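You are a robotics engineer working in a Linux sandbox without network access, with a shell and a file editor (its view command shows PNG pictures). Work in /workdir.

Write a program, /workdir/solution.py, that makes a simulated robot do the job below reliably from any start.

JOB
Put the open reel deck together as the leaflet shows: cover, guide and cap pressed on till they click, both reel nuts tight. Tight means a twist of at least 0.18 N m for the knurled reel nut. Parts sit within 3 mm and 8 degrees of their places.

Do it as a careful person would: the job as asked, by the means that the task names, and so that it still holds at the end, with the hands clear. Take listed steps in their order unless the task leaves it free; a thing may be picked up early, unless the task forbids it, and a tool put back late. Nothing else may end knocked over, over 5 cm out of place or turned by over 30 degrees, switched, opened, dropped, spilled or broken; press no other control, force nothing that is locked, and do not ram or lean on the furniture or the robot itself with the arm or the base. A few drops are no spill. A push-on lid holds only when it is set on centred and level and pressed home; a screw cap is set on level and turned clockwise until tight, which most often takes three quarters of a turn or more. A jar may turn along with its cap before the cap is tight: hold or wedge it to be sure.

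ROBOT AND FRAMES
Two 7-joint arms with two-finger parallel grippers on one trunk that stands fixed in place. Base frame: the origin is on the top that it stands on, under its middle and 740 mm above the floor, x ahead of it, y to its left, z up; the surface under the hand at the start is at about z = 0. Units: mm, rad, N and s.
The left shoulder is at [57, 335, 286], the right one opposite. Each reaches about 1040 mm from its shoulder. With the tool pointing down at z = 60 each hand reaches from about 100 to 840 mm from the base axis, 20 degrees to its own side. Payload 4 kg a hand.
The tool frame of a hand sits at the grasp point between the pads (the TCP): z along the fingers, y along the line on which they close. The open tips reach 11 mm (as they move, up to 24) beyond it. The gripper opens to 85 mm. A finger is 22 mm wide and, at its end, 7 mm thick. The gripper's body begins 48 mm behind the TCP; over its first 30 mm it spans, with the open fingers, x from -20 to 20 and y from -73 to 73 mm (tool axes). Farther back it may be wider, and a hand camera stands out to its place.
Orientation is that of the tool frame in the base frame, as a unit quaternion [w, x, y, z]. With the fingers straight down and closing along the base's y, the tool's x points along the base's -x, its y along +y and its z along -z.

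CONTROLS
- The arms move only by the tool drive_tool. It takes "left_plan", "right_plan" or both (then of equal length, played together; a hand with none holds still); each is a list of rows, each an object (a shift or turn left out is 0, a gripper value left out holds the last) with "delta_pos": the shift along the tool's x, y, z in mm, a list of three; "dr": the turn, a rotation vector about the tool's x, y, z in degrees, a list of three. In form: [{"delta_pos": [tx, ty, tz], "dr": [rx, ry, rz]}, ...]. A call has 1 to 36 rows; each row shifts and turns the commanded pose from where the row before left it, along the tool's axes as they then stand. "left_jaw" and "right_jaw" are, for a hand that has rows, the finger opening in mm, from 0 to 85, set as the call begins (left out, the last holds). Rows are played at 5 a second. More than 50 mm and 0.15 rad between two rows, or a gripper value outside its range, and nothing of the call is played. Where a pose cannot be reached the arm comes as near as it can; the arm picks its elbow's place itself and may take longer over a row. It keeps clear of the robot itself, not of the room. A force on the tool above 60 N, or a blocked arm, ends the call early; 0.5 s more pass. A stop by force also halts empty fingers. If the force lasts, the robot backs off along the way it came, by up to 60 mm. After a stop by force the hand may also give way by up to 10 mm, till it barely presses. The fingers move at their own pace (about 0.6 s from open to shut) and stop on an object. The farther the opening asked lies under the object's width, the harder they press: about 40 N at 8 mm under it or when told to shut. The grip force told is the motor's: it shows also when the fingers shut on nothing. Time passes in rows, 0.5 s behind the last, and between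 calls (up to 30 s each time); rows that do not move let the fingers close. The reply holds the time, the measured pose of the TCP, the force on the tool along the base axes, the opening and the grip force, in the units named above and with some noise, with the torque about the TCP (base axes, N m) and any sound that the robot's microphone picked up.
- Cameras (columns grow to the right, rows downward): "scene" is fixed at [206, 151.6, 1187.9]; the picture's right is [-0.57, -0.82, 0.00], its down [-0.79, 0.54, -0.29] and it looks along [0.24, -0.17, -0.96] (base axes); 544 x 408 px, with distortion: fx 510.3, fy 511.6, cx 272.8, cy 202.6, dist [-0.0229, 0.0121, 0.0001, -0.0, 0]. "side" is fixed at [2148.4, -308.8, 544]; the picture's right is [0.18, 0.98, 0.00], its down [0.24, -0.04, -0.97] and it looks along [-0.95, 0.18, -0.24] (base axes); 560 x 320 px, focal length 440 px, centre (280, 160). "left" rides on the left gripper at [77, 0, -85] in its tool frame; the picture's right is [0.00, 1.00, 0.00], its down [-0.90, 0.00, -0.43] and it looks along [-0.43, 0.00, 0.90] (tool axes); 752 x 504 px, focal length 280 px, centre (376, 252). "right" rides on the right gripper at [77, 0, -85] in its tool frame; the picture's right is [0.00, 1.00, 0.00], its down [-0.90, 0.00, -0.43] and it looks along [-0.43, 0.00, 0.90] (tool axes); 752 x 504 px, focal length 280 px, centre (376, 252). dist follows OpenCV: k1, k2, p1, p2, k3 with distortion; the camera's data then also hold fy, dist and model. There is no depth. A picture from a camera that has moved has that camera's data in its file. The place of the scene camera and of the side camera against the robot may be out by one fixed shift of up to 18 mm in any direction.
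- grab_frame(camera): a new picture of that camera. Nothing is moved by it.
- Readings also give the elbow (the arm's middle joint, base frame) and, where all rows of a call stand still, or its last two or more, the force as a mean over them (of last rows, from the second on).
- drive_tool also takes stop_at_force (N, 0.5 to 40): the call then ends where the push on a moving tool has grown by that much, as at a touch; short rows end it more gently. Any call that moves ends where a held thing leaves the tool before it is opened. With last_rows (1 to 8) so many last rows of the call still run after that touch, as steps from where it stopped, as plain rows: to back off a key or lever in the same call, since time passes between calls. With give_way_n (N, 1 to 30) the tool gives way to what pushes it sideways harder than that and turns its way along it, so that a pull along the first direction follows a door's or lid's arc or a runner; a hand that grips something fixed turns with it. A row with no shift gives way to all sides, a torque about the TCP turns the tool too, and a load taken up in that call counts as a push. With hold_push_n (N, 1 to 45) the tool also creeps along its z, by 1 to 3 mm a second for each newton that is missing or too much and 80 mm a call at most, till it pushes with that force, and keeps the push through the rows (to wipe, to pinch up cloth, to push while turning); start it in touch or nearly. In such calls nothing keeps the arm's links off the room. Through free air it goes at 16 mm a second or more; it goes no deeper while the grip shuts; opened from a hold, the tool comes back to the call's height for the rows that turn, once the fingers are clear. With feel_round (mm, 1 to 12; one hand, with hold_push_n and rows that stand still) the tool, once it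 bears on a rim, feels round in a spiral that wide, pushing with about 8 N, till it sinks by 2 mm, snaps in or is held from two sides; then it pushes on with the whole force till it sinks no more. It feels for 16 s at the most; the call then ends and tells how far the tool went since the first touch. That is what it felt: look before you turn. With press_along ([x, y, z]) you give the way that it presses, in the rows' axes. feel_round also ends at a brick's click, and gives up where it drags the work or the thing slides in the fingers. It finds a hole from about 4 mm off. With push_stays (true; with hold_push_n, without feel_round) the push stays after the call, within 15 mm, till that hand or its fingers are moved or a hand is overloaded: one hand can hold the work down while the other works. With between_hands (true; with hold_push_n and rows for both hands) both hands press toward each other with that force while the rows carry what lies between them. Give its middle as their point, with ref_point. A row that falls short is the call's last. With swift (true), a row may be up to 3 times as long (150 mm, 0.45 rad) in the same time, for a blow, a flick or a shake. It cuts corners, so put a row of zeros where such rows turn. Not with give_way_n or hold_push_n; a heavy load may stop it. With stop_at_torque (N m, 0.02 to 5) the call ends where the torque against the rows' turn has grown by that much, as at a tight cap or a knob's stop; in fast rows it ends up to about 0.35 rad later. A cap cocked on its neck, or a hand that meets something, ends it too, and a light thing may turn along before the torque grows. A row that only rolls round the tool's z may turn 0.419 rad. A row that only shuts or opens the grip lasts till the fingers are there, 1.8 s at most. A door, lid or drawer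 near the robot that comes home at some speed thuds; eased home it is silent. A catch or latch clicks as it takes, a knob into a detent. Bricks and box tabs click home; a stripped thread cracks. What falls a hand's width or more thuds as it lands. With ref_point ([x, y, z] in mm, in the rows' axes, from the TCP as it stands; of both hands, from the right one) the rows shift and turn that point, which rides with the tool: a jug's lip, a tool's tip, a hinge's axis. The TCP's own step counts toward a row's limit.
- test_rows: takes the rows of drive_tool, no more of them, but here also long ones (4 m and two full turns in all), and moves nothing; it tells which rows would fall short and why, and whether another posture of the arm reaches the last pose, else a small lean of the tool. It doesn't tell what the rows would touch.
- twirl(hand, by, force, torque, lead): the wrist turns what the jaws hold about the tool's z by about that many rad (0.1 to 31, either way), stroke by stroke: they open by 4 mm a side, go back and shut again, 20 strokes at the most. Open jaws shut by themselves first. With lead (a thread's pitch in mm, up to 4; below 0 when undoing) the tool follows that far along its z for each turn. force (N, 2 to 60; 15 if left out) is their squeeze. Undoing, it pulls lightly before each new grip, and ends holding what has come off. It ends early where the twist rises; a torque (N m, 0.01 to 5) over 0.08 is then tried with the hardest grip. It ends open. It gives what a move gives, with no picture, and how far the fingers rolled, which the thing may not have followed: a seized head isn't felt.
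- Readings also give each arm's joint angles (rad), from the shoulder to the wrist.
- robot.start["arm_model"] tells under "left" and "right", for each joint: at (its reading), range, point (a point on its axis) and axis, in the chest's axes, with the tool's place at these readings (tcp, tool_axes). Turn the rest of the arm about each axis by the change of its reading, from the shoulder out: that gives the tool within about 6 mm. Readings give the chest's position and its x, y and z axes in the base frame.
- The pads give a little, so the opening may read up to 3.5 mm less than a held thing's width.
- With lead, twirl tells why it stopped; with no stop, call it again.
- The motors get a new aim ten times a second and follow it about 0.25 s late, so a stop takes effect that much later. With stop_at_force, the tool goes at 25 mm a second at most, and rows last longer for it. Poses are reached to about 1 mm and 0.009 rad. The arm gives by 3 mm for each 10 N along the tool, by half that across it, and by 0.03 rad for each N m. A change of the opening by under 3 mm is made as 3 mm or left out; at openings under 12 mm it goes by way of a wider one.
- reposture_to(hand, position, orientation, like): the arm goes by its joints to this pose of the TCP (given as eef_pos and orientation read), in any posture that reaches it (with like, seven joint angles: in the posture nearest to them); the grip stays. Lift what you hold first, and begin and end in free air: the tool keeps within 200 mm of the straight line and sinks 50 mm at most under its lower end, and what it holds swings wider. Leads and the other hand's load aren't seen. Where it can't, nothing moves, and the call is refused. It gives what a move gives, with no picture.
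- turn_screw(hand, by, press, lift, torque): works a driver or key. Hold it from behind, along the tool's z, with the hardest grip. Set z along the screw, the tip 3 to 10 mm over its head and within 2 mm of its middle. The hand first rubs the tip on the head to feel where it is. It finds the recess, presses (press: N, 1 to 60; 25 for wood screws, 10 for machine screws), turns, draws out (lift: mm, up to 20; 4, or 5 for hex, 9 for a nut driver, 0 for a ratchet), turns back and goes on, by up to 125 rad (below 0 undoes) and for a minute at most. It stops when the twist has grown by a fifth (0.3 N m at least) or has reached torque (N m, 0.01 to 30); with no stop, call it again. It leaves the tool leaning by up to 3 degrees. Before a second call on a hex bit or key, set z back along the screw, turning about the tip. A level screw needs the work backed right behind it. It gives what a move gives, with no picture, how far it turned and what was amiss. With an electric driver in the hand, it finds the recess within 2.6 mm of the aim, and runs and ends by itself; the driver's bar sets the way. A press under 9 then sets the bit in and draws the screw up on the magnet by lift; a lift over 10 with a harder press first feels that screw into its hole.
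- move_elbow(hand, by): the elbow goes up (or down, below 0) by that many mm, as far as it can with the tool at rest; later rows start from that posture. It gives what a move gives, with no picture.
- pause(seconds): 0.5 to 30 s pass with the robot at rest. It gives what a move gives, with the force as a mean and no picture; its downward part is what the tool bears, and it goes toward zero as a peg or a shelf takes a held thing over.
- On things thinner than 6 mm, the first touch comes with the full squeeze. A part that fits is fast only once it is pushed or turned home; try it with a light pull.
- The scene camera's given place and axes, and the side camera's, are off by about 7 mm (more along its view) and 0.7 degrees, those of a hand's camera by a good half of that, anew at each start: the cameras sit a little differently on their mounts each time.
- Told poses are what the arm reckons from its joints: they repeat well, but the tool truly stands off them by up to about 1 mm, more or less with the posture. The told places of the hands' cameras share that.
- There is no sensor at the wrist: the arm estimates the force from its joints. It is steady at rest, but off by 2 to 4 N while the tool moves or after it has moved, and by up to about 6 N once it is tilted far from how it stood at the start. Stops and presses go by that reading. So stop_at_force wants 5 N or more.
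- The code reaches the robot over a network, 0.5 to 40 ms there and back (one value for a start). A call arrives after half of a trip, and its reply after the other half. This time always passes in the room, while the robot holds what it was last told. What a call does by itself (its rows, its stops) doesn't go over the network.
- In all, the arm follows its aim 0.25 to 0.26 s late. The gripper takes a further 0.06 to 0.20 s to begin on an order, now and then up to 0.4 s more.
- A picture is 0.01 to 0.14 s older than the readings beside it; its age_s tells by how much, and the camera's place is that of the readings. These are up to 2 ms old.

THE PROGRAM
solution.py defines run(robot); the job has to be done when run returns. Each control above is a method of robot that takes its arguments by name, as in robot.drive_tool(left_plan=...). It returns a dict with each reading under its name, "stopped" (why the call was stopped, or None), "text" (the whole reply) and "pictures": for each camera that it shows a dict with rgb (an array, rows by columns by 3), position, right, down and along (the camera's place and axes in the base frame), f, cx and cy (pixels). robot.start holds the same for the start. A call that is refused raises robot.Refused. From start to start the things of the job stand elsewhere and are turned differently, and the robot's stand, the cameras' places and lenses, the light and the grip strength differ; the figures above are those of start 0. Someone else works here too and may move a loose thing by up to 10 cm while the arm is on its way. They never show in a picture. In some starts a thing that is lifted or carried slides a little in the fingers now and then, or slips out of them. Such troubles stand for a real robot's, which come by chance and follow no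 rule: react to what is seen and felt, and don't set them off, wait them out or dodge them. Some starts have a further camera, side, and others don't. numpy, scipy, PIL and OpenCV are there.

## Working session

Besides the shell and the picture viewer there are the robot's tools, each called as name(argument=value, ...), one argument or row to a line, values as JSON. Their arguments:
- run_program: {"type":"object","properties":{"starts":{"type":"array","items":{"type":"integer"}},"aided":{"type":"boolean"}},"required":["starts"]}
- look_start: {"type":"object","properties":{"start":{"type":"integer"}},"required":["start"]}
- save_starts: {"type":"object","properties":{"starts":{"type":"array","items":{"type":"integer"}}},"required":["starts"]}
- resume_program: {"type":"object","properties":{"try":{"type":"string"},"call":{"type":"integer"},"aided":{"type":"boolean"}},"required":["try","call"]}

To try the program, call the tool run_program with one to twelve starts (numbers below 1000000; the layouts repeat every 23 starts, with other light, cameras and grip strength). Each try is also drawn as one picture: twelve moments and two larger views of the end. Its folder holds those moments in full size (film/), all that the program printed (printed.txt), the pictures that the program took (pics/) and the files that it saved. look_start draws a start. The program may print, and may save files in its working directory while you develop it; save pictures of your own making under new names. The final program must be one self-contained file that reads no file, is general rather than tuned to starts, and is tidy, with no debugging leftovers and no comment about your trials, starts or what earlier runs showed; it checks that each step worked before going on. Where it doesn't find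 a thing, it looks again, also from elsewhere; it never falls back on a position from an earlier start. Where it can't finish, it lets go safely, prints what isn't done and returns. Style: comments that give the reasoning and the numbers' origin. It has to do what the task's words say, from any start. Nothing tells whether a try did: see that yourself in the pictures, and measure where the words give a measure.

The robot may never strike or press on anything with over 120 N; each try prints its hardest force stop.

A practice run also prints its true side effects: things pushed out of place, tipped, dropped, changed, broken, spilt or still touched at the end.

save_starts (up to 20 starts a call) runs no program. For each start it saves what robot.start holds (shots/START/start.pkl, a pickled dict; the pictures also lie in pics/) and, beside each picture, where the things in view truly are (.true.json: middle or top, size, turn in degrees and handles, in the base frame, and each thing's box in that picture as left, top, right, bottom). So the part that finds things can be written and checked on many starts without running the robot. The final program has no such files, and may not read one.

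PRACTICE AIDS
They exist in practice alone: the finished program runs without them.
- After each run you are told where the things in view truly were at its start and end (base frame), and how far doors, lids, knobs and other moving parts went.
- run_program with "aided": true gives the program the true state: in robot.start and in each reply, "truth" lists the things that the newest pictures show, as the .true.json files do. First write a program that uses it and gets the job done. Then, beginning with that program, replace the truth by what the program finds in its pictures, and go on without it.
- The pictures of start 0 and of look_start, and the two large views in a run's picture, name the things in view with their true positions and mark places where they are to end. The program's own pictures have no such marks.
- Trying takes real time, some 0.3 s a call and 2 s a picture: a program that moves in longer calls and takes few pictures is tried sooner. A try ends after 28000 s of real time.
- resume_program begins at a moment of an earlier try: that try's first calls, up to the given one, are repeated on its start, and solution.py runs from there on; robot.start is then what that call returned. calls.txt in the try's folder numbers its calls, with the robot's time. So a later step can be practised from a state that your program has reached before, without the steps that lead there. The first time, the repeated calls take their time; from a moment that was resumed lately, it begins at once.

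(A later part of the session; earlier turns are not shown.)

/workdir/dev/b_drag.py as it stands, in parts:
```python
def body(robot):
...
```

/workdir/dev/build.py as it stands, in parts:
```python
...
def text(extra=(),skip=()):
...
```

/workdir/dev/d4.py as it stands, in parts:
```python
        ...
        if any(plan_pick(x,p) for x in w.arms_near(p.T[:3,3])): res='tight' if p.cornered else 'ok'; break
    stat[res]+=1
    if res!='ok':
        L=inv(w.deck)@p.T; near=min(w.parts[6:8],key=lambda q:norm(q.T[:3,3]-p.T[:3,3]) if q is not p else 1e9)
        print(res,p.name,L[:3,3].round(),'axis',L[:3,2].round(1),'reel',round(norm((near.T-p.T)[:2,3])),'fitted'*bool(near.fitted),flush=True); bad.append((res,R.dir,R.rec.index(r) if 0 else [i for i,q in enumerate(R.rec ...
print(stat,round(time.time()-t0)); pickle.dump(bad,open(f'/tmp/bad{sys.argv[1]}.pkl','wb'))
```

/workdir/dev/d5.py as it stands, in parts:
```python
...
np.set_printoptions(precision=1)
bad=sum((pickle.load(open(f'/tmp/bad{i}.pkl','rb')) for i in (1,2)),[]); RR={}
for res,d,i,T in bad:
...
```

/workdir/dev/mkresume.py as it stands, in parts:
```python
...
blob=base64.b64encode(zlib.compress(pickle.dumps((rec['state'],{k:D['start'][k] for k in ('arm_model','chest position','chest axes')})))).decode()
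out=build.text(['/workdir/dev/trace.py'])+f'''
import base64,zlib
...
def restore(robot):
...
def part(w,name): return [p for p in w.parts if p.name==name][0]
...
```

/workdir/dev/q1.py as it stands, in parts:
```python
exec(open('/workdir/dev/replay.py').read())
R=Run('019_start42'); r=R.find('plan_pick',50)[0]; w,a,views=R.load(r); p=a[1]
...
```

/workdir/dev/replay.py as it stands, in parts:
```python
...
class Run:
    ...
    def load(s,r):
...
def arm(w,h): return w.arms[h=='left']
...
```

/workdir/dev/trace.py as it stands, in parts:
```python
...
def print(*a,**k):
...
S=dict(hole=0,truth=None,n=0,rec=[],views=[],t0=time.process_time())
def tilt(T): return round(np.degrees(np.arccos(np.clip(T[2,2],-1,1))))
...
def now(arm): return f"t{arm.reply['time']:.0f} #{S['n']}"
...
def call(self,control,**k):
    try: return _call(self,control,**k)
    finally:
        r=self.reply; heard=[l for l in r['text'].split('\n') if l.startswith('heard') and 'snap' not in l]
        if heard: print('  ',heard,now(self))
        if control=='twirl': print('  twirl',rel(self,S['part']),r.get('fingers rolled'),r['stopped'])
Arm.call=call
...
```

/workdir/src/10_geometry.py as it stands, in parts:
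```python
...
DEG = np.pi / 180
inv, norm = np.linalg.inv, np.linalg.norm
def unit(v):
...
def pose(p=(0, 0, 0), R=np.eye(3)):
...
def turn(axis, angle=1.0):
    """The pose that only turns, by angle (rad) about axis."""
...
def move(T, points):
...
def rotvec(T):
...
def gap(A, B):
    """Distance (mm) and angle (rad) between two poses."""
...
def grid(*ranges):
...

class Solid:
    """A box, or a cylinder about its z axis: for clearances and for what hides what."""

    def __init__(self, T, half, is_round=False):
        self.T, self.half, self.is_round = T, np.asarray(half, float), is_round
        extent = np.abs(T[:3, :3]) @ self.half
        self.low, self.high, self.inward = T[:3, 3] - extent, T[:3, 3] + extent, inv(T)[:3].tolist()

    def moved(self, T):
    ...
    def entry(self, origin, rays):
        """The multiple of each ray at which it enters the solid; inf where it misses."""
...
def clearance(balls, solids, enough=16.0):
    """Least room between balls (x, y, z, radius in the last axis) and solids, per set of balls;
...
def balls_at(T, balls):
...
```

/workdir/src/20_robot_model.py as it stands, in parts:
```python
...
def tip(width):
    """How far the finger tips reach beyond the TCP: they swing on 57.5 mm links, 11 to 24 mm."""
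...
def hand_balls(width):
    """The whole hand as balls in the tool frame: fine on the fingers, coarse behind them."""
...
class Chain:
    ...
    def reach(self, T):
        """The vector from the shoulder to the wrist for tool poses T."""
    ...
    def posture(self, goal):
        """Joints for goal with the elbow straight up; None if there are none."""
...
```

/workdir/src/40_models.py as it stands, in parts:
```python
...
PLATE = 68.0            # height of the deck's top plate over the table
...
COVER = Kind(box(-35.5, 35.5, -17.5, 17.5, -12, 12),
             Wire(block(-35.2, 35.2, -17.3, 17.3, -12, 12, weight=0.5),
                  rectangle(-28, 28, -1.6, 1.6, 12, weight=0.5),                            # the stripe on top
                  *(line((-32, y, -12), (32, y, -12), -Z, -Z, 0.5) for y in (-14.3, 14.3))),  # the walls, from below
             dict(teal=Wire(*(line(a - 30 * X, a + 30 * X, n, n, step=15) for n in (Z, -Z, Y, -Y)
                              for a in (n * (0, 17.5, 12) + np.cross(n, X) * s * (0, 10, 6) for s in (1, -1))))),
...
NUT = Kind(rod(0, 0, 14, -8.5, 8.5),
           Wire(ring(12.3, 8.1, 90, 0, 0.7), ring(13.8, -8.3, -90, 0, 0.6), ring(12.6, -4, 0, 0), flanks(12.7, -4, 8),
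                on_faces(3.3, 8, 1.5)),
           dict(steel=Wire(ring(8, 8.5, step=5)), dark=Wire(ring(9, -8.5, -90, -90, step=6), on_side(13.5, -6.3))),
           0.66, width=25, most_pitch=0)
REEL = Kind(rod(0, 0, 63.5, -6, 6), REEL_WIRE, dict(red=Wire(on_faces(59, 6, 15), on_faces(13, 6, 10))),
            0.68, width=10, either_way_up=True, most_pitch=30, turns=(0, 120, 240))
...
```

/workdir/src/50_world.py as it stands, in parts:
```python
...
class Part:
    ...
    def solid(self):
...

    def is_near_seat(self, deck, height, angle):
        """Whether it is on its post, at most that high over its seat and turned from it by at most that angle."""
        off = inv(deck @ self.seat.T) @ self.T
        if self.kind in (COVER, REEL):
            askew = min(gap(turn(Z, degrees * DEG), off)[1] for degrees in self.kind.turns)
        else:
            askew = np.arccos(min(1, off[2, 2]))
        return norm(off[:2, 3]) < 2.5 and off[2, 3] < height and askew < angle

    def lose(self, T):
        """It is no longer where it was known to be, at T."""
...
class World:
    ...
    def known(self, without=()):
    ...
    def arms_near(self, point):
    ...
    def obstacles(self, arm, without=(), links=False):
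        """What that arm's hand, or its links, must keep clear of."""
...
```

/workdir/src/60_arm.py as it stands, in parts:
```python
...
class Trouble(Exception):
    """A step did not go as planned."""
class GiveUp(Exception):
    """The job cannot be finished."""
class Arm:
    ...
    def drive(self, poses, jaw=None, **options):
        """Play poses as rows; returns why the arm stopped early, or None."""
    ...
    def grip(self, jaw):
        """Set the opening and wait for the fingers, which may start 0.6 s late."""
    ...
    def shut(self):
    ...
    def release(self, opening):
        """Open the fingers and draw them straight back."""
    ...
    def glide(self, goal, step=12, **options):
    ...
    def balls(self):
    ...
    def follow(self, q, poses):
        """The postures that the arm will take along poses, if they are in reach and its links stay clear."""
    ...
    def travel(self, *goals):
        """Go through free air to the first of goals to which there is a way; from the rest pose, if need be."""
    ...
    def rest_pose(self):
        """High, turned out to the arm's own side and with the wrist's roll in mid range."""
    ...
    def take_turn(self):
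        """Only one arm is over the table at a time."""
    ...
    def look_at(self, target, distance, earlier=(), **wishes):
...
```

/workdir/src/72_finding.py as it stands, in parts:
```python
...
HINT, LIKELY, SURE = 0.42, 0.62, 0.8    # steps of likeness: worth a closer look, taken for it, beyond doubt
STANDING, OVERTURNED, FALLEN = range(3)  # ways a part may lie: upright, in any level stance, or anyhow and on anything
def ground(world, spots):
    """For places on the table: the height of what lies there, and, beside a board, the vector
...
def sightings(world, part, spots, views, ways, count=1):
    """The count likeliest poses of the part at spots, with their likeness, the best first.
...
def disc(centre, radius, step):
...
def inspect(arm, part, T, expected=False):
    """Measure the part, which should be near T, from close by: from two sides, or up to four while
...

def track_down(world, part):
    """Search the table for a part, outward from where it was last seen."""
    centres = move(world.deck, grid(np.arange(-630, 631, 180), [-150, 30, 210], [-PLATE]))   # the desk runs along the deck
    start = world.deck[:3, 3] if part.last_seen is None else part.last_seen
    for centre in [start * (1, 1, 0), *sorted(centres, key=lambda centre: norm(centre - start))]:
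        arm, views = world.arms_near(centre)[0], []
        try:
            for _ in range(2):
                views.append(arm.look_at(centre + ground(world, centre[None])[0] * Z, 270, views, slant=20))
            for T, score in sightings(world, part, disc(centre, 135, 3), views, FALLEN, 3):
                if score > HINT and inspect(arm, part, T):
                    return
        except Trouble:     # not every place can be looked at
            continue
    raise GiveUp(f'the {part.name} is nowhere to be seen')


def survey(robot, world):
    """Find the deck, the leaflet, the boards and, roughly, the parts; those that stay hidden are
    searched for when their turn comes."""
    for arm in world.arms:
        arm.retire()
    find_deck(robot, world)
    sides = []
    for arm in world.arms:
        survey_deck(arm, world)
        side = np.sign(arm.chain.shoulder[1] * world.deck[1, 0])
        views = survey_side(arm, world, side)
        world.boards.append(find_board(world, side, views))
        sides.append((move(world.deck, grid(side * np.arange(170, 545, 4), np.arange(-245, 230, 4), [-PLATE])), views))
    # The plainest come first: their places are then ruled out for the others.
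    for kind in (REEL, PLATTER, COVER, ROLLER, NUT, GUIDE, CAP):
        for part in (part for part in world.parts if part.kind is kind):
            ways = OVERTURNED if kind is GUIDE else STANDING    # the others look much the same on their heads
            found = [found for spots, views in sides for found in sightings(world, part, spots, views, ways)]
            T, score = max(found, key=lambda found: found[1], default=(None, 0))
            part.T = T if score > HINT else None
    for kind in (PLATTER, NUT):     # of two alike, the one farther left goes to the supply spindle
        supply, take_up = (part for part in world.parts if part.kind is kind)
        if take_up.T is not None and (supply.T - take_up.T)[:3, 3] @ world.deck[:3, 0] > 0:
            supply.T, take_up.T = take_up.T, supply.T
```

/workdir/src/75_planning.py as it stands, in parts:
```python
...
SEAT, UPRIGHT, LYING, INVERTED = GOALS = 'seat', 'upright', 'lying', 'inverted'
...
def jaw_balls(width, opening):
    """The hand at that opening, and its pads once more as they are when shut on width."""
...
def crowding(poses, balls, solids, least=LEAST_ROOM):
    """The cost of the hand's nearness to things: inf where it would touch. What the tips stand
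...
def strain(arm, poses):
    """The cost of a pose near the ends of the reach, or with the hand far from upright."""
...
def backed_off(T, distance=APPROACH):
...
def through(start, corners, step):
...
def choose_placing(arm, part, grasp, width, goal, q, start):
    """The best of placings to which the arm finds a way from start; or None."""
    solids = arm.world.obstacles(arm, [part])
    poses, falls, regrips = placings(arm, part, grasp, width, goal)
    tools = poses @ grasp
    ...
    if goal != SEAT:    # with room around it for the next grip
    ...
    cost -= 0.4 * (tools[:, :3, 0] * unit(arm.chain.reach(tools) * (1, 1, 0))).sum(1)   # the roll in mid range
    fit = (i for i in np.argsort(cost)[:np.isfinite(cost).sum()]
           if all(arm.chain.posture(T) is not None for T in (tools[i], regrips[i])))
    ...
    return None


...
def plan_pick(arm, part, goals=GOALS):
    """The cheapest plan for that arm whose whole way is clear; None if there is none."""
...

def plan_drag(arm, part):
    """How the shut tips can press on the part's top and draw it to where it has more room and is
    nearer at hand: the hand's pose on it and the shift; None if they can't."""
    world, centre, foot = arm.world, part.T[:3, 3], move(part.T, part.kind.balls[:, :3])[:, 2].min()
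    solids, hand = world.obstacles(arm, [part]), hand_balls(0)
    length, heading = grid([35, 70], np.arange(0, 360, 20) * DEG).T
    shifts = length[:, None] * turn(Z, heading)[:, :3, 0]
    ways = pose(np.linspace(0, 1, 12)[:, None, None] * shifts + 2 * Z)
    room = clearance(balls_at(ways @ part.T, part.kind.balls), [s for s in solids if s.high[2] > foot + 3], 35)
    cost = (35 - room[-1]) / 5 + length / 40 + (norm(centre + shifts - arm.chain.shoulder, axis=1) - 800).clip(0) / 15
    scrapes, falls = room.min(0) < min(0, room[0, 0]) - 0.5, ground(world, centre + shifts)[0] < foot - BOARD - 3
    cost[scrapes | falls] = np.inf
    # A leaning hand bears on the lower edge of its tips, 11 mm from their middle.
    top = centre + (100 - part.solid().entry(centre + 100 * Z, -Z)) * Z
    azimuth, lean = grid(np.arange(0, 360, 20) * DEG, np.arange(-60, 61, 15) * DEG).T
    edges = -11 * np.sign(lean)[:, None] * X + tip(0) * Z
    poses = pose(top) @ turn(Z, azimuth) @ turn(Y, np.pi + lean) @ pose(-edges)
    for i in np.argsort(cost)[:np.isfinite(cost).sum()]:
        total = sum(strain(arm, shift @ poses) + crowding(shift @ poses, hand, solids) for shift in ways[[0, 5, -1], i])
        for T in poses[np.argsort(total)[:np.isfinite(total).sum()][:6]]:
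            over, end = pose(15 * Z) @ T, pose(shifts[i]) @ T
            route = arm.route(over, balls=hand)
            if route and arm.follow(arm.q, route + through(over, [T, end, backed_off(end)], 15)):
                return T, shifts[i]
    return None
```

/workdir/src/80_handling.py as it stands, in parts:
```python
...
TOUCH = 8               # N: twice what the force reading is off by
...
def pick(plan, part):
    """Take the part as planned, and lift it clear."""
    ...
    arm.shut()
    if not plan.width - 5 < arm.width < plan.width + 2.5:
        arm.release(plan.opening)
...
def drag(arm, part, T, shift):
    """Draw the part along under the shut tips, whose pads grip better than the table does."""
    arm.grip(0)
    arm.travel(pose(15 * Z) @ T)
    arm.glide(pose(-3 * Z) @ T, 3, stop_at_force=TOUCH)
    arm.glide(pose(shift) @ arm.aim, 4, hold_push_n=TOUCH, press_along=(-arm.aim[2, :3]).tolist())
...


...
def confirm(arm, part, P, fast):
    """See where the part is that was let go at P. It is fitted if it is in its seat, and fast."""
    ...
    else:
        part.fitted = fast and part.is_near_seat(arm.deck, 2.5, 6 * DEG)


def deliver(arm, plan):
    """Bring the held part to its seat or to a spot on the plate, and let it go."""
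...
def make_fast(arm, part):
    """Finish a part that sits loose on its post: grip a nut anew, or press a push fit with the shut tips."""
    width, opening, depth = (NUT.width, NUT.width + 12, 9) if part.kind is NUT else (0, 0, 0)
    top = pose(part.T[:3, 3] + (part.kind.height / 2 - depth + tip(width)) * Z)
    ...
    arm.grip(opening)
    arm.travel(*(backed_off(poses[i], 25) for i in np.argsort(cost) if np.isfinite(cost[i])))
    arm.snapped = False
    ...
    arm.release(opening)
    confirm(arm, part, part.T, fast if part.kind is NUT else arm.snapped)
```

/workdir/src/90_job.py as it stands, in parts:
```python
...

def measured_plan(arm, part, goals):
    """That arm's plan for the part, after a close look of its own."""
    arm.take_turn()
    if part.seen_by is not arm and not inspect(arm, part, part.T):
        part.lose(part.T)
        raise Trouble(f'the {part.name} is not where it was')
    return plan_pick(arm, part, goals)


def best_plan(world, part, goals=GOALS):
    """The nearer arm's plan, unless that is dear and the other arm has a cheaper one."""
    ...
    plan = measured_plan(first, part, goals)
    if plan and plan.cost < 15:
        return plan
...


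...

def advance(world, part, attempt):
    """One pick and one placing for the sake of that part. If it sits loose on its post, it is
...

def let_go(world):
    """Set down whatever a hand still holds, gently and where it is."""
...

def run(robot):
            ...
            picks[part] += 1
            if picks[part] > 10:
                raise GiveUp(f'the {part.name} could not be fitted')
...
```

```bash
cd /workdir && python3 - <<'E'
def sub(f,a,b):
    s=open(f).read(); assert s.count(a)==1,(f,a,s.count(a)); open(f,'w').write(s.replace(a,b))
f='src/75_planning.py'
s=open(f).read(); i=s.index('def plan_drag')
s=s[:i]+'''def plan_drag(arm, part):
    """How the shut tips can press on the part's top and draw it to where it has more room and is
    nearer at hand: the hand's pose on it and the shift; None if they can't."""
    world, centre, foot = arm.world, part.T[:3, 3], move(part.T, part.kind.balls[:, :3])[:, 2].min()
    solids, hand = world.obstacles(arm, [part]), hand_balls(0)
    length, heading = grid([35, 70], np.arange(0, 360, 20) * DEG).T
    shifts = length[:, None] * turn(Z, heading)[:, :3, 0]
    ways = pose(np.linspace(0, 1, 12)[:, None, None] * shifts + 2 * Z)
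    room = clearance(balls_at(ways @ part.T, part.kind.balls), [s for s in solids if s.high[2] > foot + 3], 35)
    step_down = (foot - ground(world, centre + shifts)[0]).clip(0)
    too_far = (norm(centre + shifts - arm.chain.shoulder, axis=1) - 800).clip(0)
    cost = (35 - room[-1]) / 5 + length / 40 + step_down / 6 + too_far / 15
    cost[(room.min(0) < min(0, room[0, 0]) - 0.5) | (step_down > 30)] = np.inf
    # A leaning hand bears on the lower edge of its tips, 11 mm from their middle.
    azimuth, lean = grid(np.arange(0, 360, 20) * DEG, np.arange(-60, 61, 15) * DEG).T
    leaning = turn(Z, azimuth) @ turn(Y, np.pi + lean) @ pose(11 * np.sign(lean)[:, None] * X - tip(0) * Z)
    for i in np.argsort(cost)[:np.isfinite(cost).sum()]:
        # Behind the middle of an end, the tips neither catch in the hole nor tip the part over.
        above = centre + 100 * Z - 0.6 * part.kind.body.half[1] * abs(part.T[2, 2]) * unit(shifts[i])
        poses = pose(above - part.solid().entry(above, -Z) * Z) @ leaning
        total = sum(strain(arm, shift @ poses) + crowding(shift @ poses, hand, solids) for shift in ways[[0, 5, -1], i])
        for T in poses[cheapest(total)[:6]]:
            over, end = pose(15 * Z) @ T, pose(shifts[i]) @ T
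            route = arm.route(over, balls=hand)
            if route and arm.follow(arm.q, route + through(over, [T, end, backed_off(end)], 15)):
                return T, shifts[i]
    return None
'''
s=s.replace("np.argsort(cost)[:np.isfinite(cost).sum()]","cheapest(cost)")
open(f,'w').write(s)
sub('src/60_arm.py',"np.argsort(cost)[:np.isfinite(cost).sum()]","cheapest(cost)")
sub('src/80_handling.py',"for i in np.argsort(cost) if np.isfinite(cost[i])","for i in cheapest(cost)")
sub('src/10_geometry.py','''class Solid:''','''def cheapest(cost):
    """The indices of the finite costs, the least first."""
    return np.argsort(cost)[:np.isfinite(cost).sum()]


class Solid:''')
s=open('dev/d4.py').read()
s=s.replace("    stat[res]+=1\n","""    if res!='ok':
        T0=p.T; p.cornered=False; dr=next(filter(None,(plan_drag(x,p) for x in w.arms_near(p.T[:3,3]))),None)
        if dr:
            p.T=pose(dr[1])@T0; p.T[2,3]-=p.solid().low[2]-ground(w,p.T[None,:3,3])[0][0] if p.kind is COVER else 0
            res+=' drag '+('ok' if any(plan_pick(x,p) for x in w.arms_near(p.T[:3,3])) else 'none'); p.T=T0
    stat[res]+=1
""")
open('dev/d4.py','w').write(s)
E
(python3 dev/d4.py 1 130 019_start25 019_start26 019_start38 019_start39 018_start23 018_start30 > /tmp/a.txt 2>&1 &  python3 dev/d4.py 2 130 019_start31 019_start41 019_start42 019_start43 019_start59 018_start29 > /tmp/b.txt 2>&1; wait); cat /tmp/a.txt /tmp/b.txt
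```

```text
tight drag ok roller cap [ 55. -54.   6.] axis [-0. -0.  1.] reel 279 
tight drag ok roller cap [ 53. -55.   6.] axis [-0. -0.  1.] reel 282 
none pinch roller [180. -36. -55.] axis [ 0.5 -0.9 -0. ] reel 180 
none drag ok roller cap [ 60. -79.   9.] axis [1. 0. 0.] reel 286 
none drag none roller cap [-214.   61.  -50.] axis [-0.4 -0.9 -0. ] reel 88 
none drag none head cover [223.  39. -47.] axis [-0. -0.  1.] reel 90 
tight drag ok roller cap [-254. -128.  -50.] axis [-0.1 -1.  -0. ] reel 184 
none drag ok head cover [324. 145. -47.] axis [-0.   0.2  1. ] reel 84 
tight drag ok roller cap [-57. -87.   6.] axis [-0. -0.  1.] reel 281 
none drag ok roller cap [ 56. -40.   6.] axis [-0. -0.  1.] reel 273 
tight drag ok take-up nut [ -9. -21.   8.] axis [-0. -0.  1.] reel 102 fitted
none drag ok head cover [228.  70. -47.] axis [-0. -0.  1.] reel 82 
none drag ok roller cap [ 90. -43.   9.] axis [-0.5  0.9  0. ] reel 243 
tight tape guide [-181.  -37.  -56.] axis [-0.9 -0.5  0. ] reel 213 
none tape guide [-181.  -50.  -56.] axis [ 0.5 -0.9 -0. ] reel 157 
none drag ok roller cap [ 52. -76.   6.] axis [-0. -0.  1.] reel 292 
Counter({'ok': 114, 'none drag ok': 6, 'tight drag ok': 5, 'none': 2, 'none drag none': 2, 'tight': 1}) 55
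tight drag ok supply platter [-365.  153.  -32.] axis [-0.5  0.9  0. ] reel 81 
none drag none supply platter [-191.  -63.  -38.] axis [-0.5  0.8  0.1] reel 130 
none drag ok silver reel [-238.   45.  -53.] axis [ 0. -0.  1.] reel 530 
none drag ok tape guide [-50. -48.  12.] axis [-0.4  0.9  0. ] reel 298 
none drag ok tape guide [-48. -24.  12.] axis [0.7 0.7 0. ] reel 284 
tight supply platter [-230.   99.  -52.] axis [ 0. -0.  1.] reel 66 
tight supply platter [-314.  178.  -51.] axis [ 0. -0.  1.] reel 68 
tight drag ok roller cap [-254. -134.  -50.] axis [-0.9 -0.5 -0. ] reel 218 
Counter({'ok': 122, 'none drag ok': 3, 'tight drag ok': 2, 'tight': 2, 'none drag none': 1}) 79
```

```bash
cd /workdir && python3 - <<'E'
def sub(f,a,b):
    s=open(f).read(); assert s.count(a)==1,(f,a,s.count(a)); open(f,'w').write(s.replace(a,b))
f='src/75_planning.py'
sub(f,"# A leaning hand bears on the lower edge of its tips, 11 mm from their middle.","# The more the hand leans, the more it bears on the lower edge of its tips, 11 mm from their middle.")
sub(f,"pose(11 * np.sign(lean)[:, None] * X - tip(0) * Z)","pose(12 * np.sin(lean)[:, None] * X - tip(0) * Z)")
E
(python3 dev/d4.py 1 130 019_start25 019_start26 019_start38 019_start39 018_start23 018_start30 > /tmp/a.txt 2>&1 &  python3 dev/d4.py 2 130 019_start31 019_start41 019_start42 019_start43 019_start59 018_start29 > /tmp/b.txt 2>&1; wait); cat /tmp/a.txt /tmp/b.txt | grep -v "drag ok"; tail -qn1 /tmp/a.txt /tmp/b.txt
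cat > dev/b_drag.py <<'E'
def body(robot):
    w=restore(robot); R,L=w.arms
    for name in ('tape guide','pinch roller','roller cap','tape guide','pinch roller','supply platter','take-up platter','roller cap'):
        p=part(w,name)
        try:
            if p.T is None: track_down(w,p)
            arm=w.arms_near(p.T[:3,3])[0]
            arm.take_turn(); inspect(arm,p,p.T); before=p.T
            t=time.process_time(); way=plan_drag(arm,p)
            if way is None: print(f'{name}: no drag'); continue
            print(f'{name}: lean {180-tilt(way[0])} shift {way[1]} axis {p.T[:3,2]}')
            drag(arm,p,*way); track_down(w,p)
            print(f'{name}: moved {p.T[:3,3]-before[:3,3]} tilt {tilt(before)}->{tilt(p.T)}')
        except (Trouble,GiveUp) as e: print(f'{e}')
E
python3 dev/mkresume.py 022_start40 inspect 70 dev/b_drag.py; tail -1 runs/022_start40/calls.txt
```

```text
none pinch roller [180. -36. -55.] axis [ 0.5 -0.9 -0. ] reel 180 
none drag none roller cap [-214.   61.  -50.] axis [-0.4 -0.9 -0. ] reel 88 
none drag none head cover [223.  39. -47.] axis [-0. -0.  1.] reel 90 
tight tape guide [-181.  -37.  -56.] axis [-0.9 -0.5  0. ] reel 213 
none tape guide [-181.  -50.  -56.] axis [ 0.5 -0.9 -0. ] reel 157 
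none drag none supply platter [-191.  -63.  -38.] axis [-0.5  0.8  0.1] reel 130 
tight supply platter [-230.   99.  -52.] axis [ 0. -0.  1.] reel 66 
tight supply platter [-314.  178.  -51.] axis [ 0. -0.  1.] reel 68 
Counter({'ok': 114, 'none drag ok': 6, 'tight drag ok': 5, 'none': 2, 'none drag none': 2, 'tight': 1}) 60
Counter({'ok': 122, 'none drag ok': 3, 'tight drag ok': 2, 'tight': 2, 'none drag none': 1}) 84
284 806.7 s grab_frame
```

```bash
cd /workdir && cat > dev/d6.py <<'E'
exec(open('/workdir/dev/replay.py').read())
np.set_printoptions(precision=1)
bad=sum((pickle.load(open(f'/tmp/bad{i}.pkl','rb')) for i in (1,2)),[]); RR={}
src=build.text(skip=['90_']); i=src.index('def plan_drag'); f=src[i:src.index('\n\n\n',i)]
exec(f.replace("    # The more","    print('   ',room[0,0],np.isfinite(cost).sum())\n    # The more").replace("        for T in poses[ch","        print(np.isfinite(total).sum(),end=' ')\n        for T in poses[ch"))
for res,d,i,T in bad:
    if 'drag' in res: continue
    R=RR.get(d) or RR.setdefault(d,Run(d.split('/')[-1])); r=R.rec[i]; w=R.world(r); p=part(w,r['args'][1]); p.T=T
    for x in w.arms: x.aim=x.T=x.rest_pose(); x.q=x.chain.posture(x.T); x.held=None
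    L=inv(w.deck)@T; print(d[-7:],p.name,L[:3,3].round(),L[:3,2])
    for x in w.arms: print(plan_drag(x,p))
E
python3 dev/d6.py
```

```text
start25 pinch roller [180. -36. -55.] [ 0.5 -0.9 -0. ]
    0.296356201171875 13
0 0 0 0 0 0 0 0 0 0 0 0 0 None
    0.296356201171875 13
1 0 0 1 1 0 1 0 0 0 0 0 0 None
start39 tape guide [-181.  -37.  -56.] [-0.9 -0.5  0. ]
    2.849700927734375 15
1 1 1 1 1 1 1 0 1 1 1 1 1 1 0 None
    2.849700927734375 15
2 1 1 2 1 2 0 1 1 1 2 2 1 0 0 None
start38 tape guide [-181.  -50.  -56.] [ 0.5 -0.9 -0. ]
    1.454376220703125 3
1 0 1 None
    1.454376220703125 3
0 0 0 None
start42 supply platter [-230.   99.  -52.] [ 0. -0.  1.]
    19.711801528930664 24
0 0 0 0 0 0 0 0 0 0 0 0 0 0 0 0 0 0 0 0 0 0 0 0 None
    19.711801528930664 24
0 0 0 0 0 0 0 0 0 0 0 0 0 0 0 0 0 0 0 0 0 0 0 0 None
start42 supply platter [-314.  178.  -51.] [ 0. -0.  1.]
    19.71179962158203 29
0 0 0 0 0 0 0 0 0 0 0 0 0 0 0 0 0 0 0 0 0 0 0 0 0 0 0 0 0 None
    19.71179962158203 29
0 0 0 0 0 0 0 0 0 0 0 0 0 0 0 0 0 0 0 0 0 0 0 0 0 0 0 0 0 None
```

resume_program(
  try="022_start40",
  call=284,
  aided=true,
)

```text
start 40: the program ran to its end; ended at 1247 s after 151 calls; force stops 1, the hardest at 60 N; side effects: none; picture: runs/023_start40/film.png
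truly, at the start (base frame, mm): open reel deck middle [508.0, 12.0, 53.0], turned 41.0 degrees; reel platter middle [312.0, -120.0, 16.0], turned -99.0 degrees; silver tape reel middle [231.0, -129.0, 50.0], turned 18.0 degrees; reel platter middle [824.0, 365.0, 7.0], turned 34.0 degrees; empty red reel middle [654.0, 279.0, 50.0], turned 65.0 degrees; rubber pinch roller middle [725.0, 336.0, 16.0], turned 30.0 degrees; knurled reel nut middle [364.0, -240.0, 18.0], turned 62.0 degrees; knurled reel nut middle [688.0, 131.0, 18.0], turned 166.0 degrees; roller cap middle [160.0, -92.0, 16.0], turned -74.0 degrees; brass tape guide middle [442.0, -250.0, 18.0], turned 58.0 degrees; head cover middle [900.0, 190.0, 17.0], turned -141.0 degrees; reel board middle [277.0, -188.0, 27.0], turned 38.0 degrees; blue synth lead middle [624.0, 533.0, 2.0]; green synth lead middle [656.0, 566.0, 2.0]; white synth lead middle [689.0, 598.0, 2.0]
truly, at the end (base frame, mm): open reel deck middle [508.0, 12.0, 53.0], turned 41.0 degrees; reel platter middle [307.0, -88.0, 16.0], turned -99.0 degrees; silver tape reel middle [231.0, -129.0, 50.0], turned 18.0 degrees; reel platter middle [649.0, 355.0, 23.0], turned -37.0 degrees; empty red reel middle [654.0, 287.0, 56.0], turned 57.0 degrees; rubber pinch roller middle [769.0, 351.0, 7.0], turned -138.0 degrees; knurled reel nut middle [333.0, -250.0, 18.0], turned 62.0 degrees; knurled reel nut middle [706.0, 103.0, 18.0], turned 167.0 degrees; roller cap middle [136.0, -46.0, 7.0], turned -127.0 degrees; brass tape guide middle [516.0, -253.0, 9.0], turned 105.0 degrees; head cover middle [868.0, 293.0, 12.0], turned -138.0 degrees; reel board middle [277.0, -188.0, 27.0], turned 38.0 degrees; red synth plug middle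 [53.0, -202.0, 7.0], turned 45.0 degrees; reel deck leaflet middle [267.0, 238.0, 133.0], turned 40.0 degrees; red synth plug middle [35.0, -220.0, 7.0], turned 45.0 degrees; red synth lead middle [-39.0, -129.0, 2.0]
tape guide: lean 0 shift [70.  0.  0.] axis [0.6 0.1 0.8]
tape guide: moved [31.9 -2.7 -5.5] tilt 39->180
pinch roller: lean 0 shift [17.5 30.3  0. ] axis [1. 0. 0.]
pinch roller: moved [-0.3 14.9  0.2] tilt 90->90
roller cap: lean 15 shift [17.5 30.3  0. ] axis [-0. -0. -1.]
roller cap: moved [-1.7  1.4  0.2] tilt 180->180
tape guide: lean 0 shift [35.  0.  0.] axis [-0.  0. -1.]
tape guide: moved [29.9  0.4 -0.7] tilt 180->180
pinch roller: lean 15 shift [35.  0.  0.] axis [ 1.  -0.1  0. ]
pinch roller: moved [17.8 -1.6 -6.1] tilt 90->0
supply platter: lean 15 shift [-6.1 34.5  0. ] axis [ 0. -0.  1.]
supply platter: moved [-5.7 32.3 -0.3] tilt 0->0
take-up platter: no drag
roller cap: lean 15 shift [17.5 30.3  0. ] axis [-0. -0. -1.]
roller cap: moved [-8.9  7.3 -1.4] tilt 180->180
cpu 69 pics 48
```

```bash
cd /workdir && python3 - <<'E'
def sub(f,a,b):
    s=open(f).read(); assert s.count(a)==1,(f,a,s.count(a)); open(f,'w').write(s.replace(a,b))
f='src/75_planning.py'
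sub(f,"# The more the hand leans, the more it bears on the lower edge of its tips, 11 mm from their middle.","# A leaning hand bears on the lower edge of its tips, 11 mm from their middle.")
sub(f,"pose(12 * np.sin(lean)[:, None] * X - tip(0) * Z)","pose((11 * np.sign(lean) + off)[:, None] * X - tip(0) * Z)")
sub(f,"azimuth, lean = grid(np.arange(0, 360, 20) * DEG, np.arange(-60, 61, 15) * DEG).T","azimuth, lean, off = grid(np.arange(0, 360, 20) * DEG, np.arange(-60, 61, 15) * DEG, [-6, 0, 6]).T")
sub(f,"""        for T in poses[cheapest(total)[:6]]:
            over, end = pose(15 * Z) @ T, pose(shifts[i]) @ T
            route = arm.route(over, balls=hand)
            if route and arm.follow(arm.q, route + through(over, [T, end, backed_off(end)], 15)):
""","""        for T in poses[cheapest(total + np.abs(off))[:6]]:
            over, end = backed_off(pose(6 * Z) @ T), pose(shifts[i]) @ T
            route, way = arm.route(over, balls=hand), through(over, [T, end, backed_off(end)], 15)
            if route and np.isfinite(crowding(np.array(way), hand, solids)).all() and arm.follow(arm.q, route + way):
""")
f='src/80_handling.py'
sub(f,"""    arm.travel(pose(15 * Z) @ T)
""","""    arm.travel(backed_off(pose(6 * Z) @ T))
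    arm.glide(pose(6 * Z) @ T, 4, stop_at_force=TOUCH)
""")
sub('dev/trace.py',"        if control=='twirl':","        if r['stopped'] and control!='twirl' and 'feel_round' not in k and not ('stop_at_force' in k and 'touch' in r['stopped']): print('   STOP',r['stopped'][:150],self.force,now(self))\n        if control=='twirl':")
E
sed -i "s/print(plan_drag(x,p))/print(bool(plan_drag(x,p)))/; s/    # The more/    # A leaning/g" dev/d6.py; python3 dev/d6.py;  python3 dev/mkresume.py 022_start40 inspect 70 dev/b_drag.py
```

```text
start25 pinch roller [180. -36. -55.] [ 0.5 -0.9 -0. ]
    0.296356201171875 13
0 0 0 0 0 0 0 0 0 0 0 0 0 False
    0.296356201171875 13
3 True
start39 tape guide [-181.  -37.  -56.] [-0.9 -0.5  0. ]
    2.849700927734375 15
3 True
    2.849700927734375 15
9 True
start38 tape guide [-181.  -50.  -56.] [ 0.5 -0.9 -0. ]
    1.454376220703125 3
1 1 1 False
    1.454376220703125 3
0 0 0 False
start42 supply platter [-230.   99.  -52.] [ 0. -0.  1.]
    19.711801528930664 24
0 0 0 0 0 0 0 0 0 0 0 0 0 0 0 0 0 0 0 0 0 0 0 0 False
    19.711801528930664 24
0 0 0 0 0 0 0 0 0 0 0 0 0 0 0 0 0 0 0 0 0 0 0 0 False
start42 supply platter [-314.  178.  -51.] [ 0. -0.  1.]
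    19.71179962158203 29
0 0 0 0 0 0 0 0 0 0 0 0 0 0 0 0 0 0 0 0 0 0 0 0 0 0 0 0 0 False
    19.71179962158203 29
0 0 0 0 0 0 0 0 0 0 0 0 0 0 0 0 0 0 0 0 0 0 0 0 0 0 0 0 0 False
```

resume_program(
  try="022_start40",
  call=284,
  aided=true,
)

```text
start 40: the program ran to its end; ended at 1595 s after 294 calls; force stops 0; side effects: none; picture: runs/024_start40/film.png
truly, at the start (base frame, mm): open reel deck middle [508.0, 12.0, 53.0], turned 41.0 degrees; reel platter middle [312.0, -120.0, 16.0], turned -99.0 degrees; silver tape reel middle [231.0, -129.0, 50.0], turned 18.0 degrees; reel platter middle [824.0, 365.0, 7.0], turned 34.0 degrees; empty red reel middle [654.0, 279.0, 50.0], turned 65.0 degrees; rubber pinch roller middle [725.0, 336.0, 16.0], turned 30.0 degrees; knurled reel nut middle [364.0, -240.0, 18.0], turned 62.0 degrees; knurled reel nut middle [688.0, 131.0, 18.0], turned 166.0 degrees; roller cap middle [160.0, -92.0, 16.0], turned -74.0 degrees; brass tape guide middle [442.0, -250.0, 18.0], turned 58.0 degrees; head cover middle [900.0, 190.0, 17.0], turned -141.0 degrees; reel board middle [277.0, -188.0, 27.0], turned 38.0 degrees; blue synth lead middle [624.0, 533.0, 2.0]; green synth lead middle [656.0, 566.0, 2.0]; white synth lead middle [689.0, 598.0, 2.0]
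truly, at the end (base frame, mm): open reel deck middle [508.0, 12.0, 53.0], turned 41.0 degrees; reel platter middle [306.0, -86.0, 16.0], turned -99.0 degrees; silver tape reel middle [231.0, -129.0, 50.0], turned 18.0 degrees; reel platter middle [591.0, 383.0, 7.0], turned -54.0 degrees; empty red reel middle [653.0, 287.0, 56.0], turned 58.0 degrees; rubber pinch roller middle [812.0, 436.0, 7.0], turned 135.0 degrees; knurled reel nut middle [333.0, -250.0, 18.0], turned 62.0 degrees; knurled reel nut middle [706.0, 103.0, 18.0], turned 167.0 degrees; roller cap middle [158.0, -32.0, 7.0], turned -126.0 degrees; brass tape guide middle [514.0, -246.0, 9.0], turned 129.0 degrees; head cover middle [868.0, 293.0, 12.0], turned -138.0 degrees; reel board middle [277.0, -188.0, 27.0], turned 38.0 degrees; red synth plug middle [53.0, -202.0, 7.0], turned 45.0 degrees; red synth lead middle [-39.0, -129.0, 2.0]; red synth plug middle [35.0, -220.0, 7.0], turned 45.0 degrees; reel deck leaflet middle [267.0, 238.0, 133.0], turned 40.0 degrees
tape guide: lean 0 shift [70.  0.  0.] axis [ 0.6 -0.   0.8]
tape guide: moved [30.7  1.8 -5.7] tilt 39->180
pinch roller: lean 0 shift [17.5 30.3  0. ] axis [-1. -0. -0.]
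pinch roller: moved [23.7 11.7 -6.3] tilt 90->0
roller cap: lean 15 shift [17.5 30.3  0. ] axis [-0. -0. -1.]
roller cap: moved [ 6.6 14.  -0.2] tilt 180->180
tape guide: lean 0 shift [35.  0.  0.] axis [-0.  0. -1.]
tape guide: moved [29.3  2.1  0.3] tilt 180->180
pinch roller: lean 15 shift [35.  0.  0.] axis [-0.  0.  1.]
the pinch roller is nowhere to be seen
supply platter: lean 15 shift [-6.1 34.5  0. ] axis [-0. -0.  1.]
supply platter: moved [-6.8 33.7 -0.5] tilt 0->0
take-up platter: lean 15 shift [-65.8  23.9   0. ] axis [0.  0.3 1. ]
take-up platter: moved [-57.9  27.3 -15.4] tilt 17->0
roller cap: lean 15 shift [17.5 30.3  0. ] axis [ 0. -0. -1.]
roller cap: moved [4.9 8.3 0.7] tilt 180->180
cpu 139 pics 108
```

```bash
cd /workdir && grep -n -A36 "pinch roller: lean 15" runs/024_start40/log.txt | cut -c1-150
```

```text
25:pinch roller: lean 15 shift [35.  0.  0.] axis [-0.  0.  1.]
26-  search pinch roller [809.3 349.6] [0.31, 0.18, 0.17] true-est [ 82.5 -54.2  91.1] tilt 165 #30 cpu 2
27-  search pinch roller [826.4 332. ] [0.06, 0.0, 0.0] true-est [-72.2  63.7 117.6] tilt 165 #32 cpu 2
28-  search pinch roller [706.9 466.6] [0.28, 0.23, 0.21] true-est [-124.8  -22.1  107.9] tilt 152 #34 cpu 2
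29-  search pinch roller [691.7 212.5] [0.34, 0.24, 0.16] true-est [ 79.3 -60.8 116.6] tilt 152 #36 cpu 3
30-  search pinch roller [961.  451.4] [0.2, 0.2, 0.1] true-est [-25.4 119.8  97.7] tilt 152 #38 cpu 2
31-  search pinch roller [945.8 197.3] [0.12, 0.09, 0.05] true-est [-40.1 -89.4  72.1] tilt 152 #40 cpu 2
32-  search pinch roller [572.2 347.2] [0.27, 0.22, 0.21] true-est [-93.2  39.1 109.7] tilt 152 #42 cpu 3
33-  search pinch roller [841.5 586.1] [0.14, 0.14, 0.08] true-est [ 40.8  15.5 117.4] tilt 165 #44 cpu 1
34-   ['heard: thud'] t1146 #44
35-  search pinch roller [811.2  77.9] [0.26, 0.23, 0.12] true-est [115.1 411.9 -77.4] tilt 0 #46 cpu 2
36-  search pinch roller [1080.5  316.8] [0.1, 0.1, 0.09] true-est [-380.6   93.3   -5.6] tilt 0 #48 cpu 1
37-  search pinch roller [557.1  93.1] [0.39, 0.39, 0.29] true-est [282.3 477.7 -71.4] tilt 0 #50 cpu 3
38-  search pinch roller [437.6 227.7] [0.27, 0.25, 0.2] true-est [364.  147.5  -5.3] tilt 0 #52 cpu 2
39-  search pinch roller [676.5 -41.6] [0.49, 0.24, 0.21] true-est [244.6 446.6 -75.9] tilt 0 #54 cpu 2
40-  inspect r pinch roller False [0.44] n4 true-est [244.6 446.6 -75.9] tilt 0 t1221 #58
41-  search pinch roller [422.4 -26.4] [0.46, 0.42, 0.32] true-est [281.2 475.5 -67.8] tilt 0 #60 cpu 2
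42-  inspect r pinch roller False [0.38] n2 true-est [281.2 475.5 -67.8] tilt 0 t1244 #62
43-  search pinch roller [303.  108.2] [0.28, 0.21, 0.2] true-est [472.3 236.3  -5.6] tilt 0 #64 cpu 3
44-  search pinch roller [ 541.9 -161.1] [0.53, 0.37, 0.37] true-est [284.2 482.6 -73.8] tilt 0 #66 cpu 2
45-  inspect r pinch roller False [0.4] n2 true-est [284.2 482.6 -73.8] tilt 0 t1285 #68
46-  search pinch roller [ 287.8 -145.9] [0.44, 0.36, 0.28] true-est [489.1 465.3 -72.9] tilt 0 #70 cpu 3
47-  inspect r pinch roller False [0.2] n2 true-est [489.1 465.3 -72.9] tilt 0 t1308 #72
48-  search pinch roller [168.3 -11.2] [0.23, 0.22, 0.22] true-est [580.6 329.3  -5.4] tilt 0 #74 cpu 3
49-  search pinch roller [ 407.2 -280.5] [0.43, 0.25, 0.23] true-est [477.9 685.9  -8.8] tilt 0 #76 cpu 2
50-  inspect r pinch roller False [0.29] n2 true-est [477.9 685.9  -8.8] tilt 0 t1339 #78
51-  search pinch roller [ 153.1 -265.3] [0.23, 0.21, 0.2] true-est [725.2 736.1  -0.1] tilt 0 #80 cpu 2
52-  search pinch roller [  33.7 -130.7] [0.34, 0.32, 0.27] true-est [810.8 451.1  -6.2] tilt 0 #82 cpu 3
53-  search pinch roller [ 272.6 -400. ] [0.26, 0.14, 0.11] true-est [481.1 698.2 -20.4] tilt 0 #84 cpu 2
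54-  search pinch roller [  18.5 -384.8] [0.29, 0.26, 0.26] true-est [788.9 740.3  -5.3] tilt 0 #86 cpu 1
55-  search pinch roller [-101.  -250.1] [0.37, 0.29, 0.25] true-est [799.6 713.9  -6.8] tilt 0 #88 cpu 1
56-  search pinch roller [ 137.9 -519.4] [0.25, 0.22, 0.22] true-est [742.2 882.7  -4.7] tilt 0 #90 cpu 1
57-the pinch roller is nowhere to be seen
58-  inspect r supply platter True [1.08] n2 shift 0.4 tilt 0  true-est [-0.8 -0.1 -0.3] tilt 0 t1442 #92
59-supply platter: lean 15 shift [-6.1 34.5  0. ] axis [-0. -0.  1.]
60-   STOP stopped in row 3 (right hand): the force on the tool changed by as much as was asked; the commanded pose now lies on the row's line, as far
61-  search supply platter [306.8 -85.4] [0.98, 0.32, 0.24] true-est [ 0.  -0.5 -0.3] tilt 0 #94 cpu 1
```

```bash
cd /workdir && python3 - <<'E'
def sub(f,a,b):
    s=open(f).read(); assert s.count(a)==1,(f,a,s.count(a)); open(f,'w').write(s.replace(a,b))
f='src/75_planning.py'
sub(f,"""    # A leaning hand bears on the lower edge of its tips, 11 mm from their middle.
    azimuth, lean, off = grid(np.arange(0, 360, 20) * DEG, np.arange(-60, 61, 15) * DEG, [-6, 0, 6]).T
""","""    # A leaning hand bears on the lower edge of its tips, 11 mm from their middle; that would catch in a hole.
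    leans = np.arange(-60, 61, 15) if part.kind is COVER or abs(part.T[2, 2]) < 0.7 else np.zeros(1)
    azimuth, lean, off = grid(np.arange(0, 360, 20) * DEG, leans * DEG, [-6, 0, 6]).T
""")
sub(f,"# Behind the middle of an end, the tips neither catch in the hole nor tip the part over.","# Pressed behind its middle, a standing part is less apt to tip over.")
f='src/72_finding.py'
s=open(f).read(); i=s.index('def track_down'); j=s.index('def survey(')
s=s[:i]+'''def track_down(world, part):
    """Search the desk, which runs along the deck, outward from where the part was last seen; then
    once more, from other places and at a lower angle."""
    start = world.deck[:3, 3] if part.last_seen is None else part.last_seen
    for slant, xs, ys in (20, np.arange(-630, 631, 180), [-150, 30, 210]), (42, np.arange(-540, 541, 180), [-200, -50, 120, 300]):
        centres = move(world.deck, grid(xs, ys, [-PLATE]))
        for centre in [start * (1, 1, 0), *sorted(centres, key=lambda centre: norm(centre - start))]:
            arm, views = world.arms_near(centre)[0], []
            try:
                for _ in range(2):
                    views.append(arm.look_at(centre + ground(world, centre[None])[0] * Z, 270, views, slant=slant))
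                for T, score in sightings(world, part, disc(centre, 135, 3), views, FALLEN, 3):
                    if score > HINT and inspect(arm, part, T):
                        return
            except Trouble:     # not every place can be looked at
                continue
    raise GiveUp(f'the {part.name} is nowhere to be seen')


'''+s[j:]
open(f,'w').write(s)
f='src/80_handling.py'
sub(f,"""    if not plan.width - 5 < arm.width < plan.width + 2.5:""","""    askew = 2.5 if plan.goal == SEAT else 6     # a part that jams askew is wider, but can still be set down
    if not part.kind.least_width < arm.width < plan.width + askew:""")
sub(f,"""        part.fitted = fast and part.is_near_seat(arm.deck, 2.5, 6 * DEG)""","""        part.fitted = fast and part.is_near_seat(arm.deck, 2.5)""")
sub('src/50_world.py','''    def is_near_seat(self, deck, height, angle):
        """Whether it is on its post, at most that high over its seat and turned from it by at most that angle."""
        off = inv(deck @ self.seat.T) @ self.T
        if self.kind in (COVER, REEL):
            askew = min(gap(turn(Z, degrees * DEG), off)[1] for degrees in self.kind.turns)
        else:
            askew = np.arccos(min(1, off[2, 2]))
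        return norm(off[:2, 3]) < 2.5 and off[2, 3] < height and askew < angle
''','''    def is_near_seat(self, deck, height):
        """Whether it is on its post, at most that high over its seat. The tilt of a small round part
        is seen only roughly, but its post keeps it upright."""
        off = inv(deck @ self.seat.T) @ self.T
        if self.kind in (COVER, REEL):
            is_straight = min(gap(turn(Z, degrees * DEG), off)[1] for degrees in self.kind.turns) < 6 * DEG
        else:
            is_straight = off[2, 2] > np.cos(15 * DEG)
        return is_straight and norm(off[:2, 3]) < 2.5 and off[2, 3] < height
''')
sub(f,'''    """Finish a part that sits loose on its post: grip a nut anew, or press a push fit with the shut tips."""''','''    """Finish a part that may sit loose on its post: grip a nut anew, or press a push fit with the
    shut tips. One that is in its seat and takes the hardest push without a snap had snapped before."""''')
sub(f,"confirm(arm, part, part.T, fast if part.kind is NUT else arm.snapped)","confirm(arm, part, part.T, part.kind is not NUT or fast)")
f='src/90_job.py'
sub(f,"plan.cost < 15","plan.cost < 7")
s=open(f).read(); i=s.index('def advance'); j=s.index('def let_go')
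s=s[:i]+'''def carry_out(plan, part):
    """Pick the part and deliver it; if that keeps failing, set it down for a fresh grip."""
    pick(plan, part)
    for _ in range(3):
        try:
            return deliver(plan.arm, plan)
        except Trouble as trouble:
            if plan.arm.held is None:
                raise
            print(f'{trouble}; trying again')
    plan.goal = UPRIGHT
    deliver(plan.arm, plan)


def make_room(world, part):
    """No hand gets at the part. One after the other: try the grips that have failed once more; move
    a reel that is beside it onto the deck; allow grips with next to no room; draw it elsewhere."""
    if part.shunned:
        part.shunned = []
        return
    for reel in world.known([part]):
        if reel.kind is REEL and not reel.fitted and reel.T[2, 3] < PLATE and gap(reel.T, part.T)[0] < 160:
            if plan := best_plan(world, reel, [UPRIGHT]):
                return carry_out(plan, reel)
    part.cornered = not part.cornered
    if not part.cornered:
        for arm in world.arms_near(part.T[:3, 3]):
            arm.take_turn()
            if plan_drag(arm, part) and measure(arm, part) and (way := plan_drag(arm, part)):
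                return drag(arm, part, *way)
        raise Trouble(f'no hand gets at the {part.name}')


def advance(world, part, attempt):
    """One action for the sake of that part. If it sits loose on its post, it is by turns made fast
    as it is, and taken off and put on again."""
    if part.T is None:
        track_down(world, part)
    if attempt % 2 == 0 and (part.seat.clicks or part.kind is NUT) and part.is_near_seat(world.deck, part.seat.entered):
        make_fast(part.seen_by or world.arms_near(part.T[:3, 3])[0], part)
    elif plan := best_plan(world, part):
        carry_out(plan, part)
    else:
        make_room(world, part)


'''+s[j:]
s=s.replace('''def measured_plan(arm, part, goals):
    """That arm's plan for the part, after a close look of its own."""
    arm.take_turn()
    if part.seen_by is not arm and not inspect(arm, part, part.T):
        part.lose(part.T)
        raise Trouble(f'the {part.name} is not where it was')
    return plan_pick(arm, part, goals)
''','''def measure(arm, part):
    """Have that arm take a close look of its own at the part, for each arm reckons a little differently."""
    arm.take_turn()
    if part.seen_by is not arm and not inspect(arm, part, part.T):
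        part.lose(part.T)
        raise Trouble(f'the {part.name} is not where it was')


def measured_plan(arm, part, goals):
    measure(arm, part)
    return plan_pick(arm, part, goals)
''')
s=s.replace('''            if plan_drag(arm, part) and measure(arm, part) and (way := plan_drag(arm, part)):
                return drag(arm, part, *way)
''','''            if plan_drag(arm, part):
                measure(arm, part)
                if way := plan_drag(arm, part):
                    return drag(arm, part, *way)
''').replace("picks[part] > 10","picks[part] > 14")
open(f,'w').write(s)
sub('src/80_handling.py',"    width, opening, depth = (NUT","    arm.take_turn()\n    width, opening, depth = (NUT")
E
python3 dev/build.py dev/trace.py; sed -n '/def make_fast/,$p' src/80_handling.py
```

```text
2079 lines
def make_fast(arm, part):
    """Finish a part that may sit loose on its post: grip a nut anew, or press a push fit with the
    shut tips. One that is in its seat and takes the hardest push without a snap had snapped before."""
    arm.take_turn()
    width, opening, depth = (NUT.width, NUT.width + 12, 9) if part.kind is NUT else (0, 0, 0)
    top = pose(part.T[:3, 3] + (part.kind.height / 2 - depth + tip(width)) * Z)
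    poses = top @ turn(Z, np.arange(0, 360, 30) * DEG) @ turn(Y, np.pi)
    cost = strain(arm, poses) + crowding(poses, jaw_balls(width, opening), arm.world.obstacles(arm, [part]))
    arm.grip(opening)
    arm.travel(*(backed_off(poses[i], 25) for i in cheapest(cost)))
    arm.snapped = False
    arm.glide(backed_off(arm.aim, -25), 3, stop_at_force=TOUCH)
    if part.kind is NUT:
        fast = tighten(arm)
    else:
        press_home(arm, CLICK_PUSHES[1:])
    arm.release(opening)
    confirm(arm, part, part.T, part.kind is not NUT or fast)
```

```bash
cd /workdir && cat > dev/b_twist.py <<'E'
def body(robot):
    w=restore(robot); R,L=w.arms
    for name,arm,sign in (('supply nut',R,1),('take-up nut',L,-1)):
        p=part(w,name); p.T=arm.deck@p.seat.T; S['part']=p
        arm.take_turn(); inspect(arm,p,p.T)
        top=pose(p.T[:3,3]+(8.5-9+tip(25))*Z)
        poses=top@turn(Z,np.arange(0,360,30)*DEG)@turn(Y,np.pi)
        cost=strain(arm,poses)+crowding(poses,jaw_balls(25,37),w.obstacles(arm,[p]))-0.4*(poses[:,:3,0]*unit(arm.chain.reach(poses)*(1,1,0))).sum(1)
        arm.grip(37); arm.travel(*(backed_off(poses[i],25) for i in cheapest(cost)))
        arm.glide(backed_off(arm.aim,-25),3,stop_at_force=TOUCH); arm.shut(); T0=arm.T
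        out=[]
        for k in range(26):
            arm.drive([arm.aim@turn(Z,sign*0.008)]*3)
            out.append(f"{rotvec(inv(T0)@arm.T)[2]:.3f}:{arm.reply[arm.hand+'_ft_torque'][2]:.2f}")
            if k==15: arm.drive([arm.aim@turn(Z,sign*0.02*i) for i in range(1,8)])
        print(f'{name} {sign} '+' '.join(out))
        arm.release(37)
E
python3 dev/mkresume.py 019_start59 inspect 89 dev/b_twist.py; tail -1 runs/019_start59/calls.txt
```

```text
403 1272.6 s reposture_to
```

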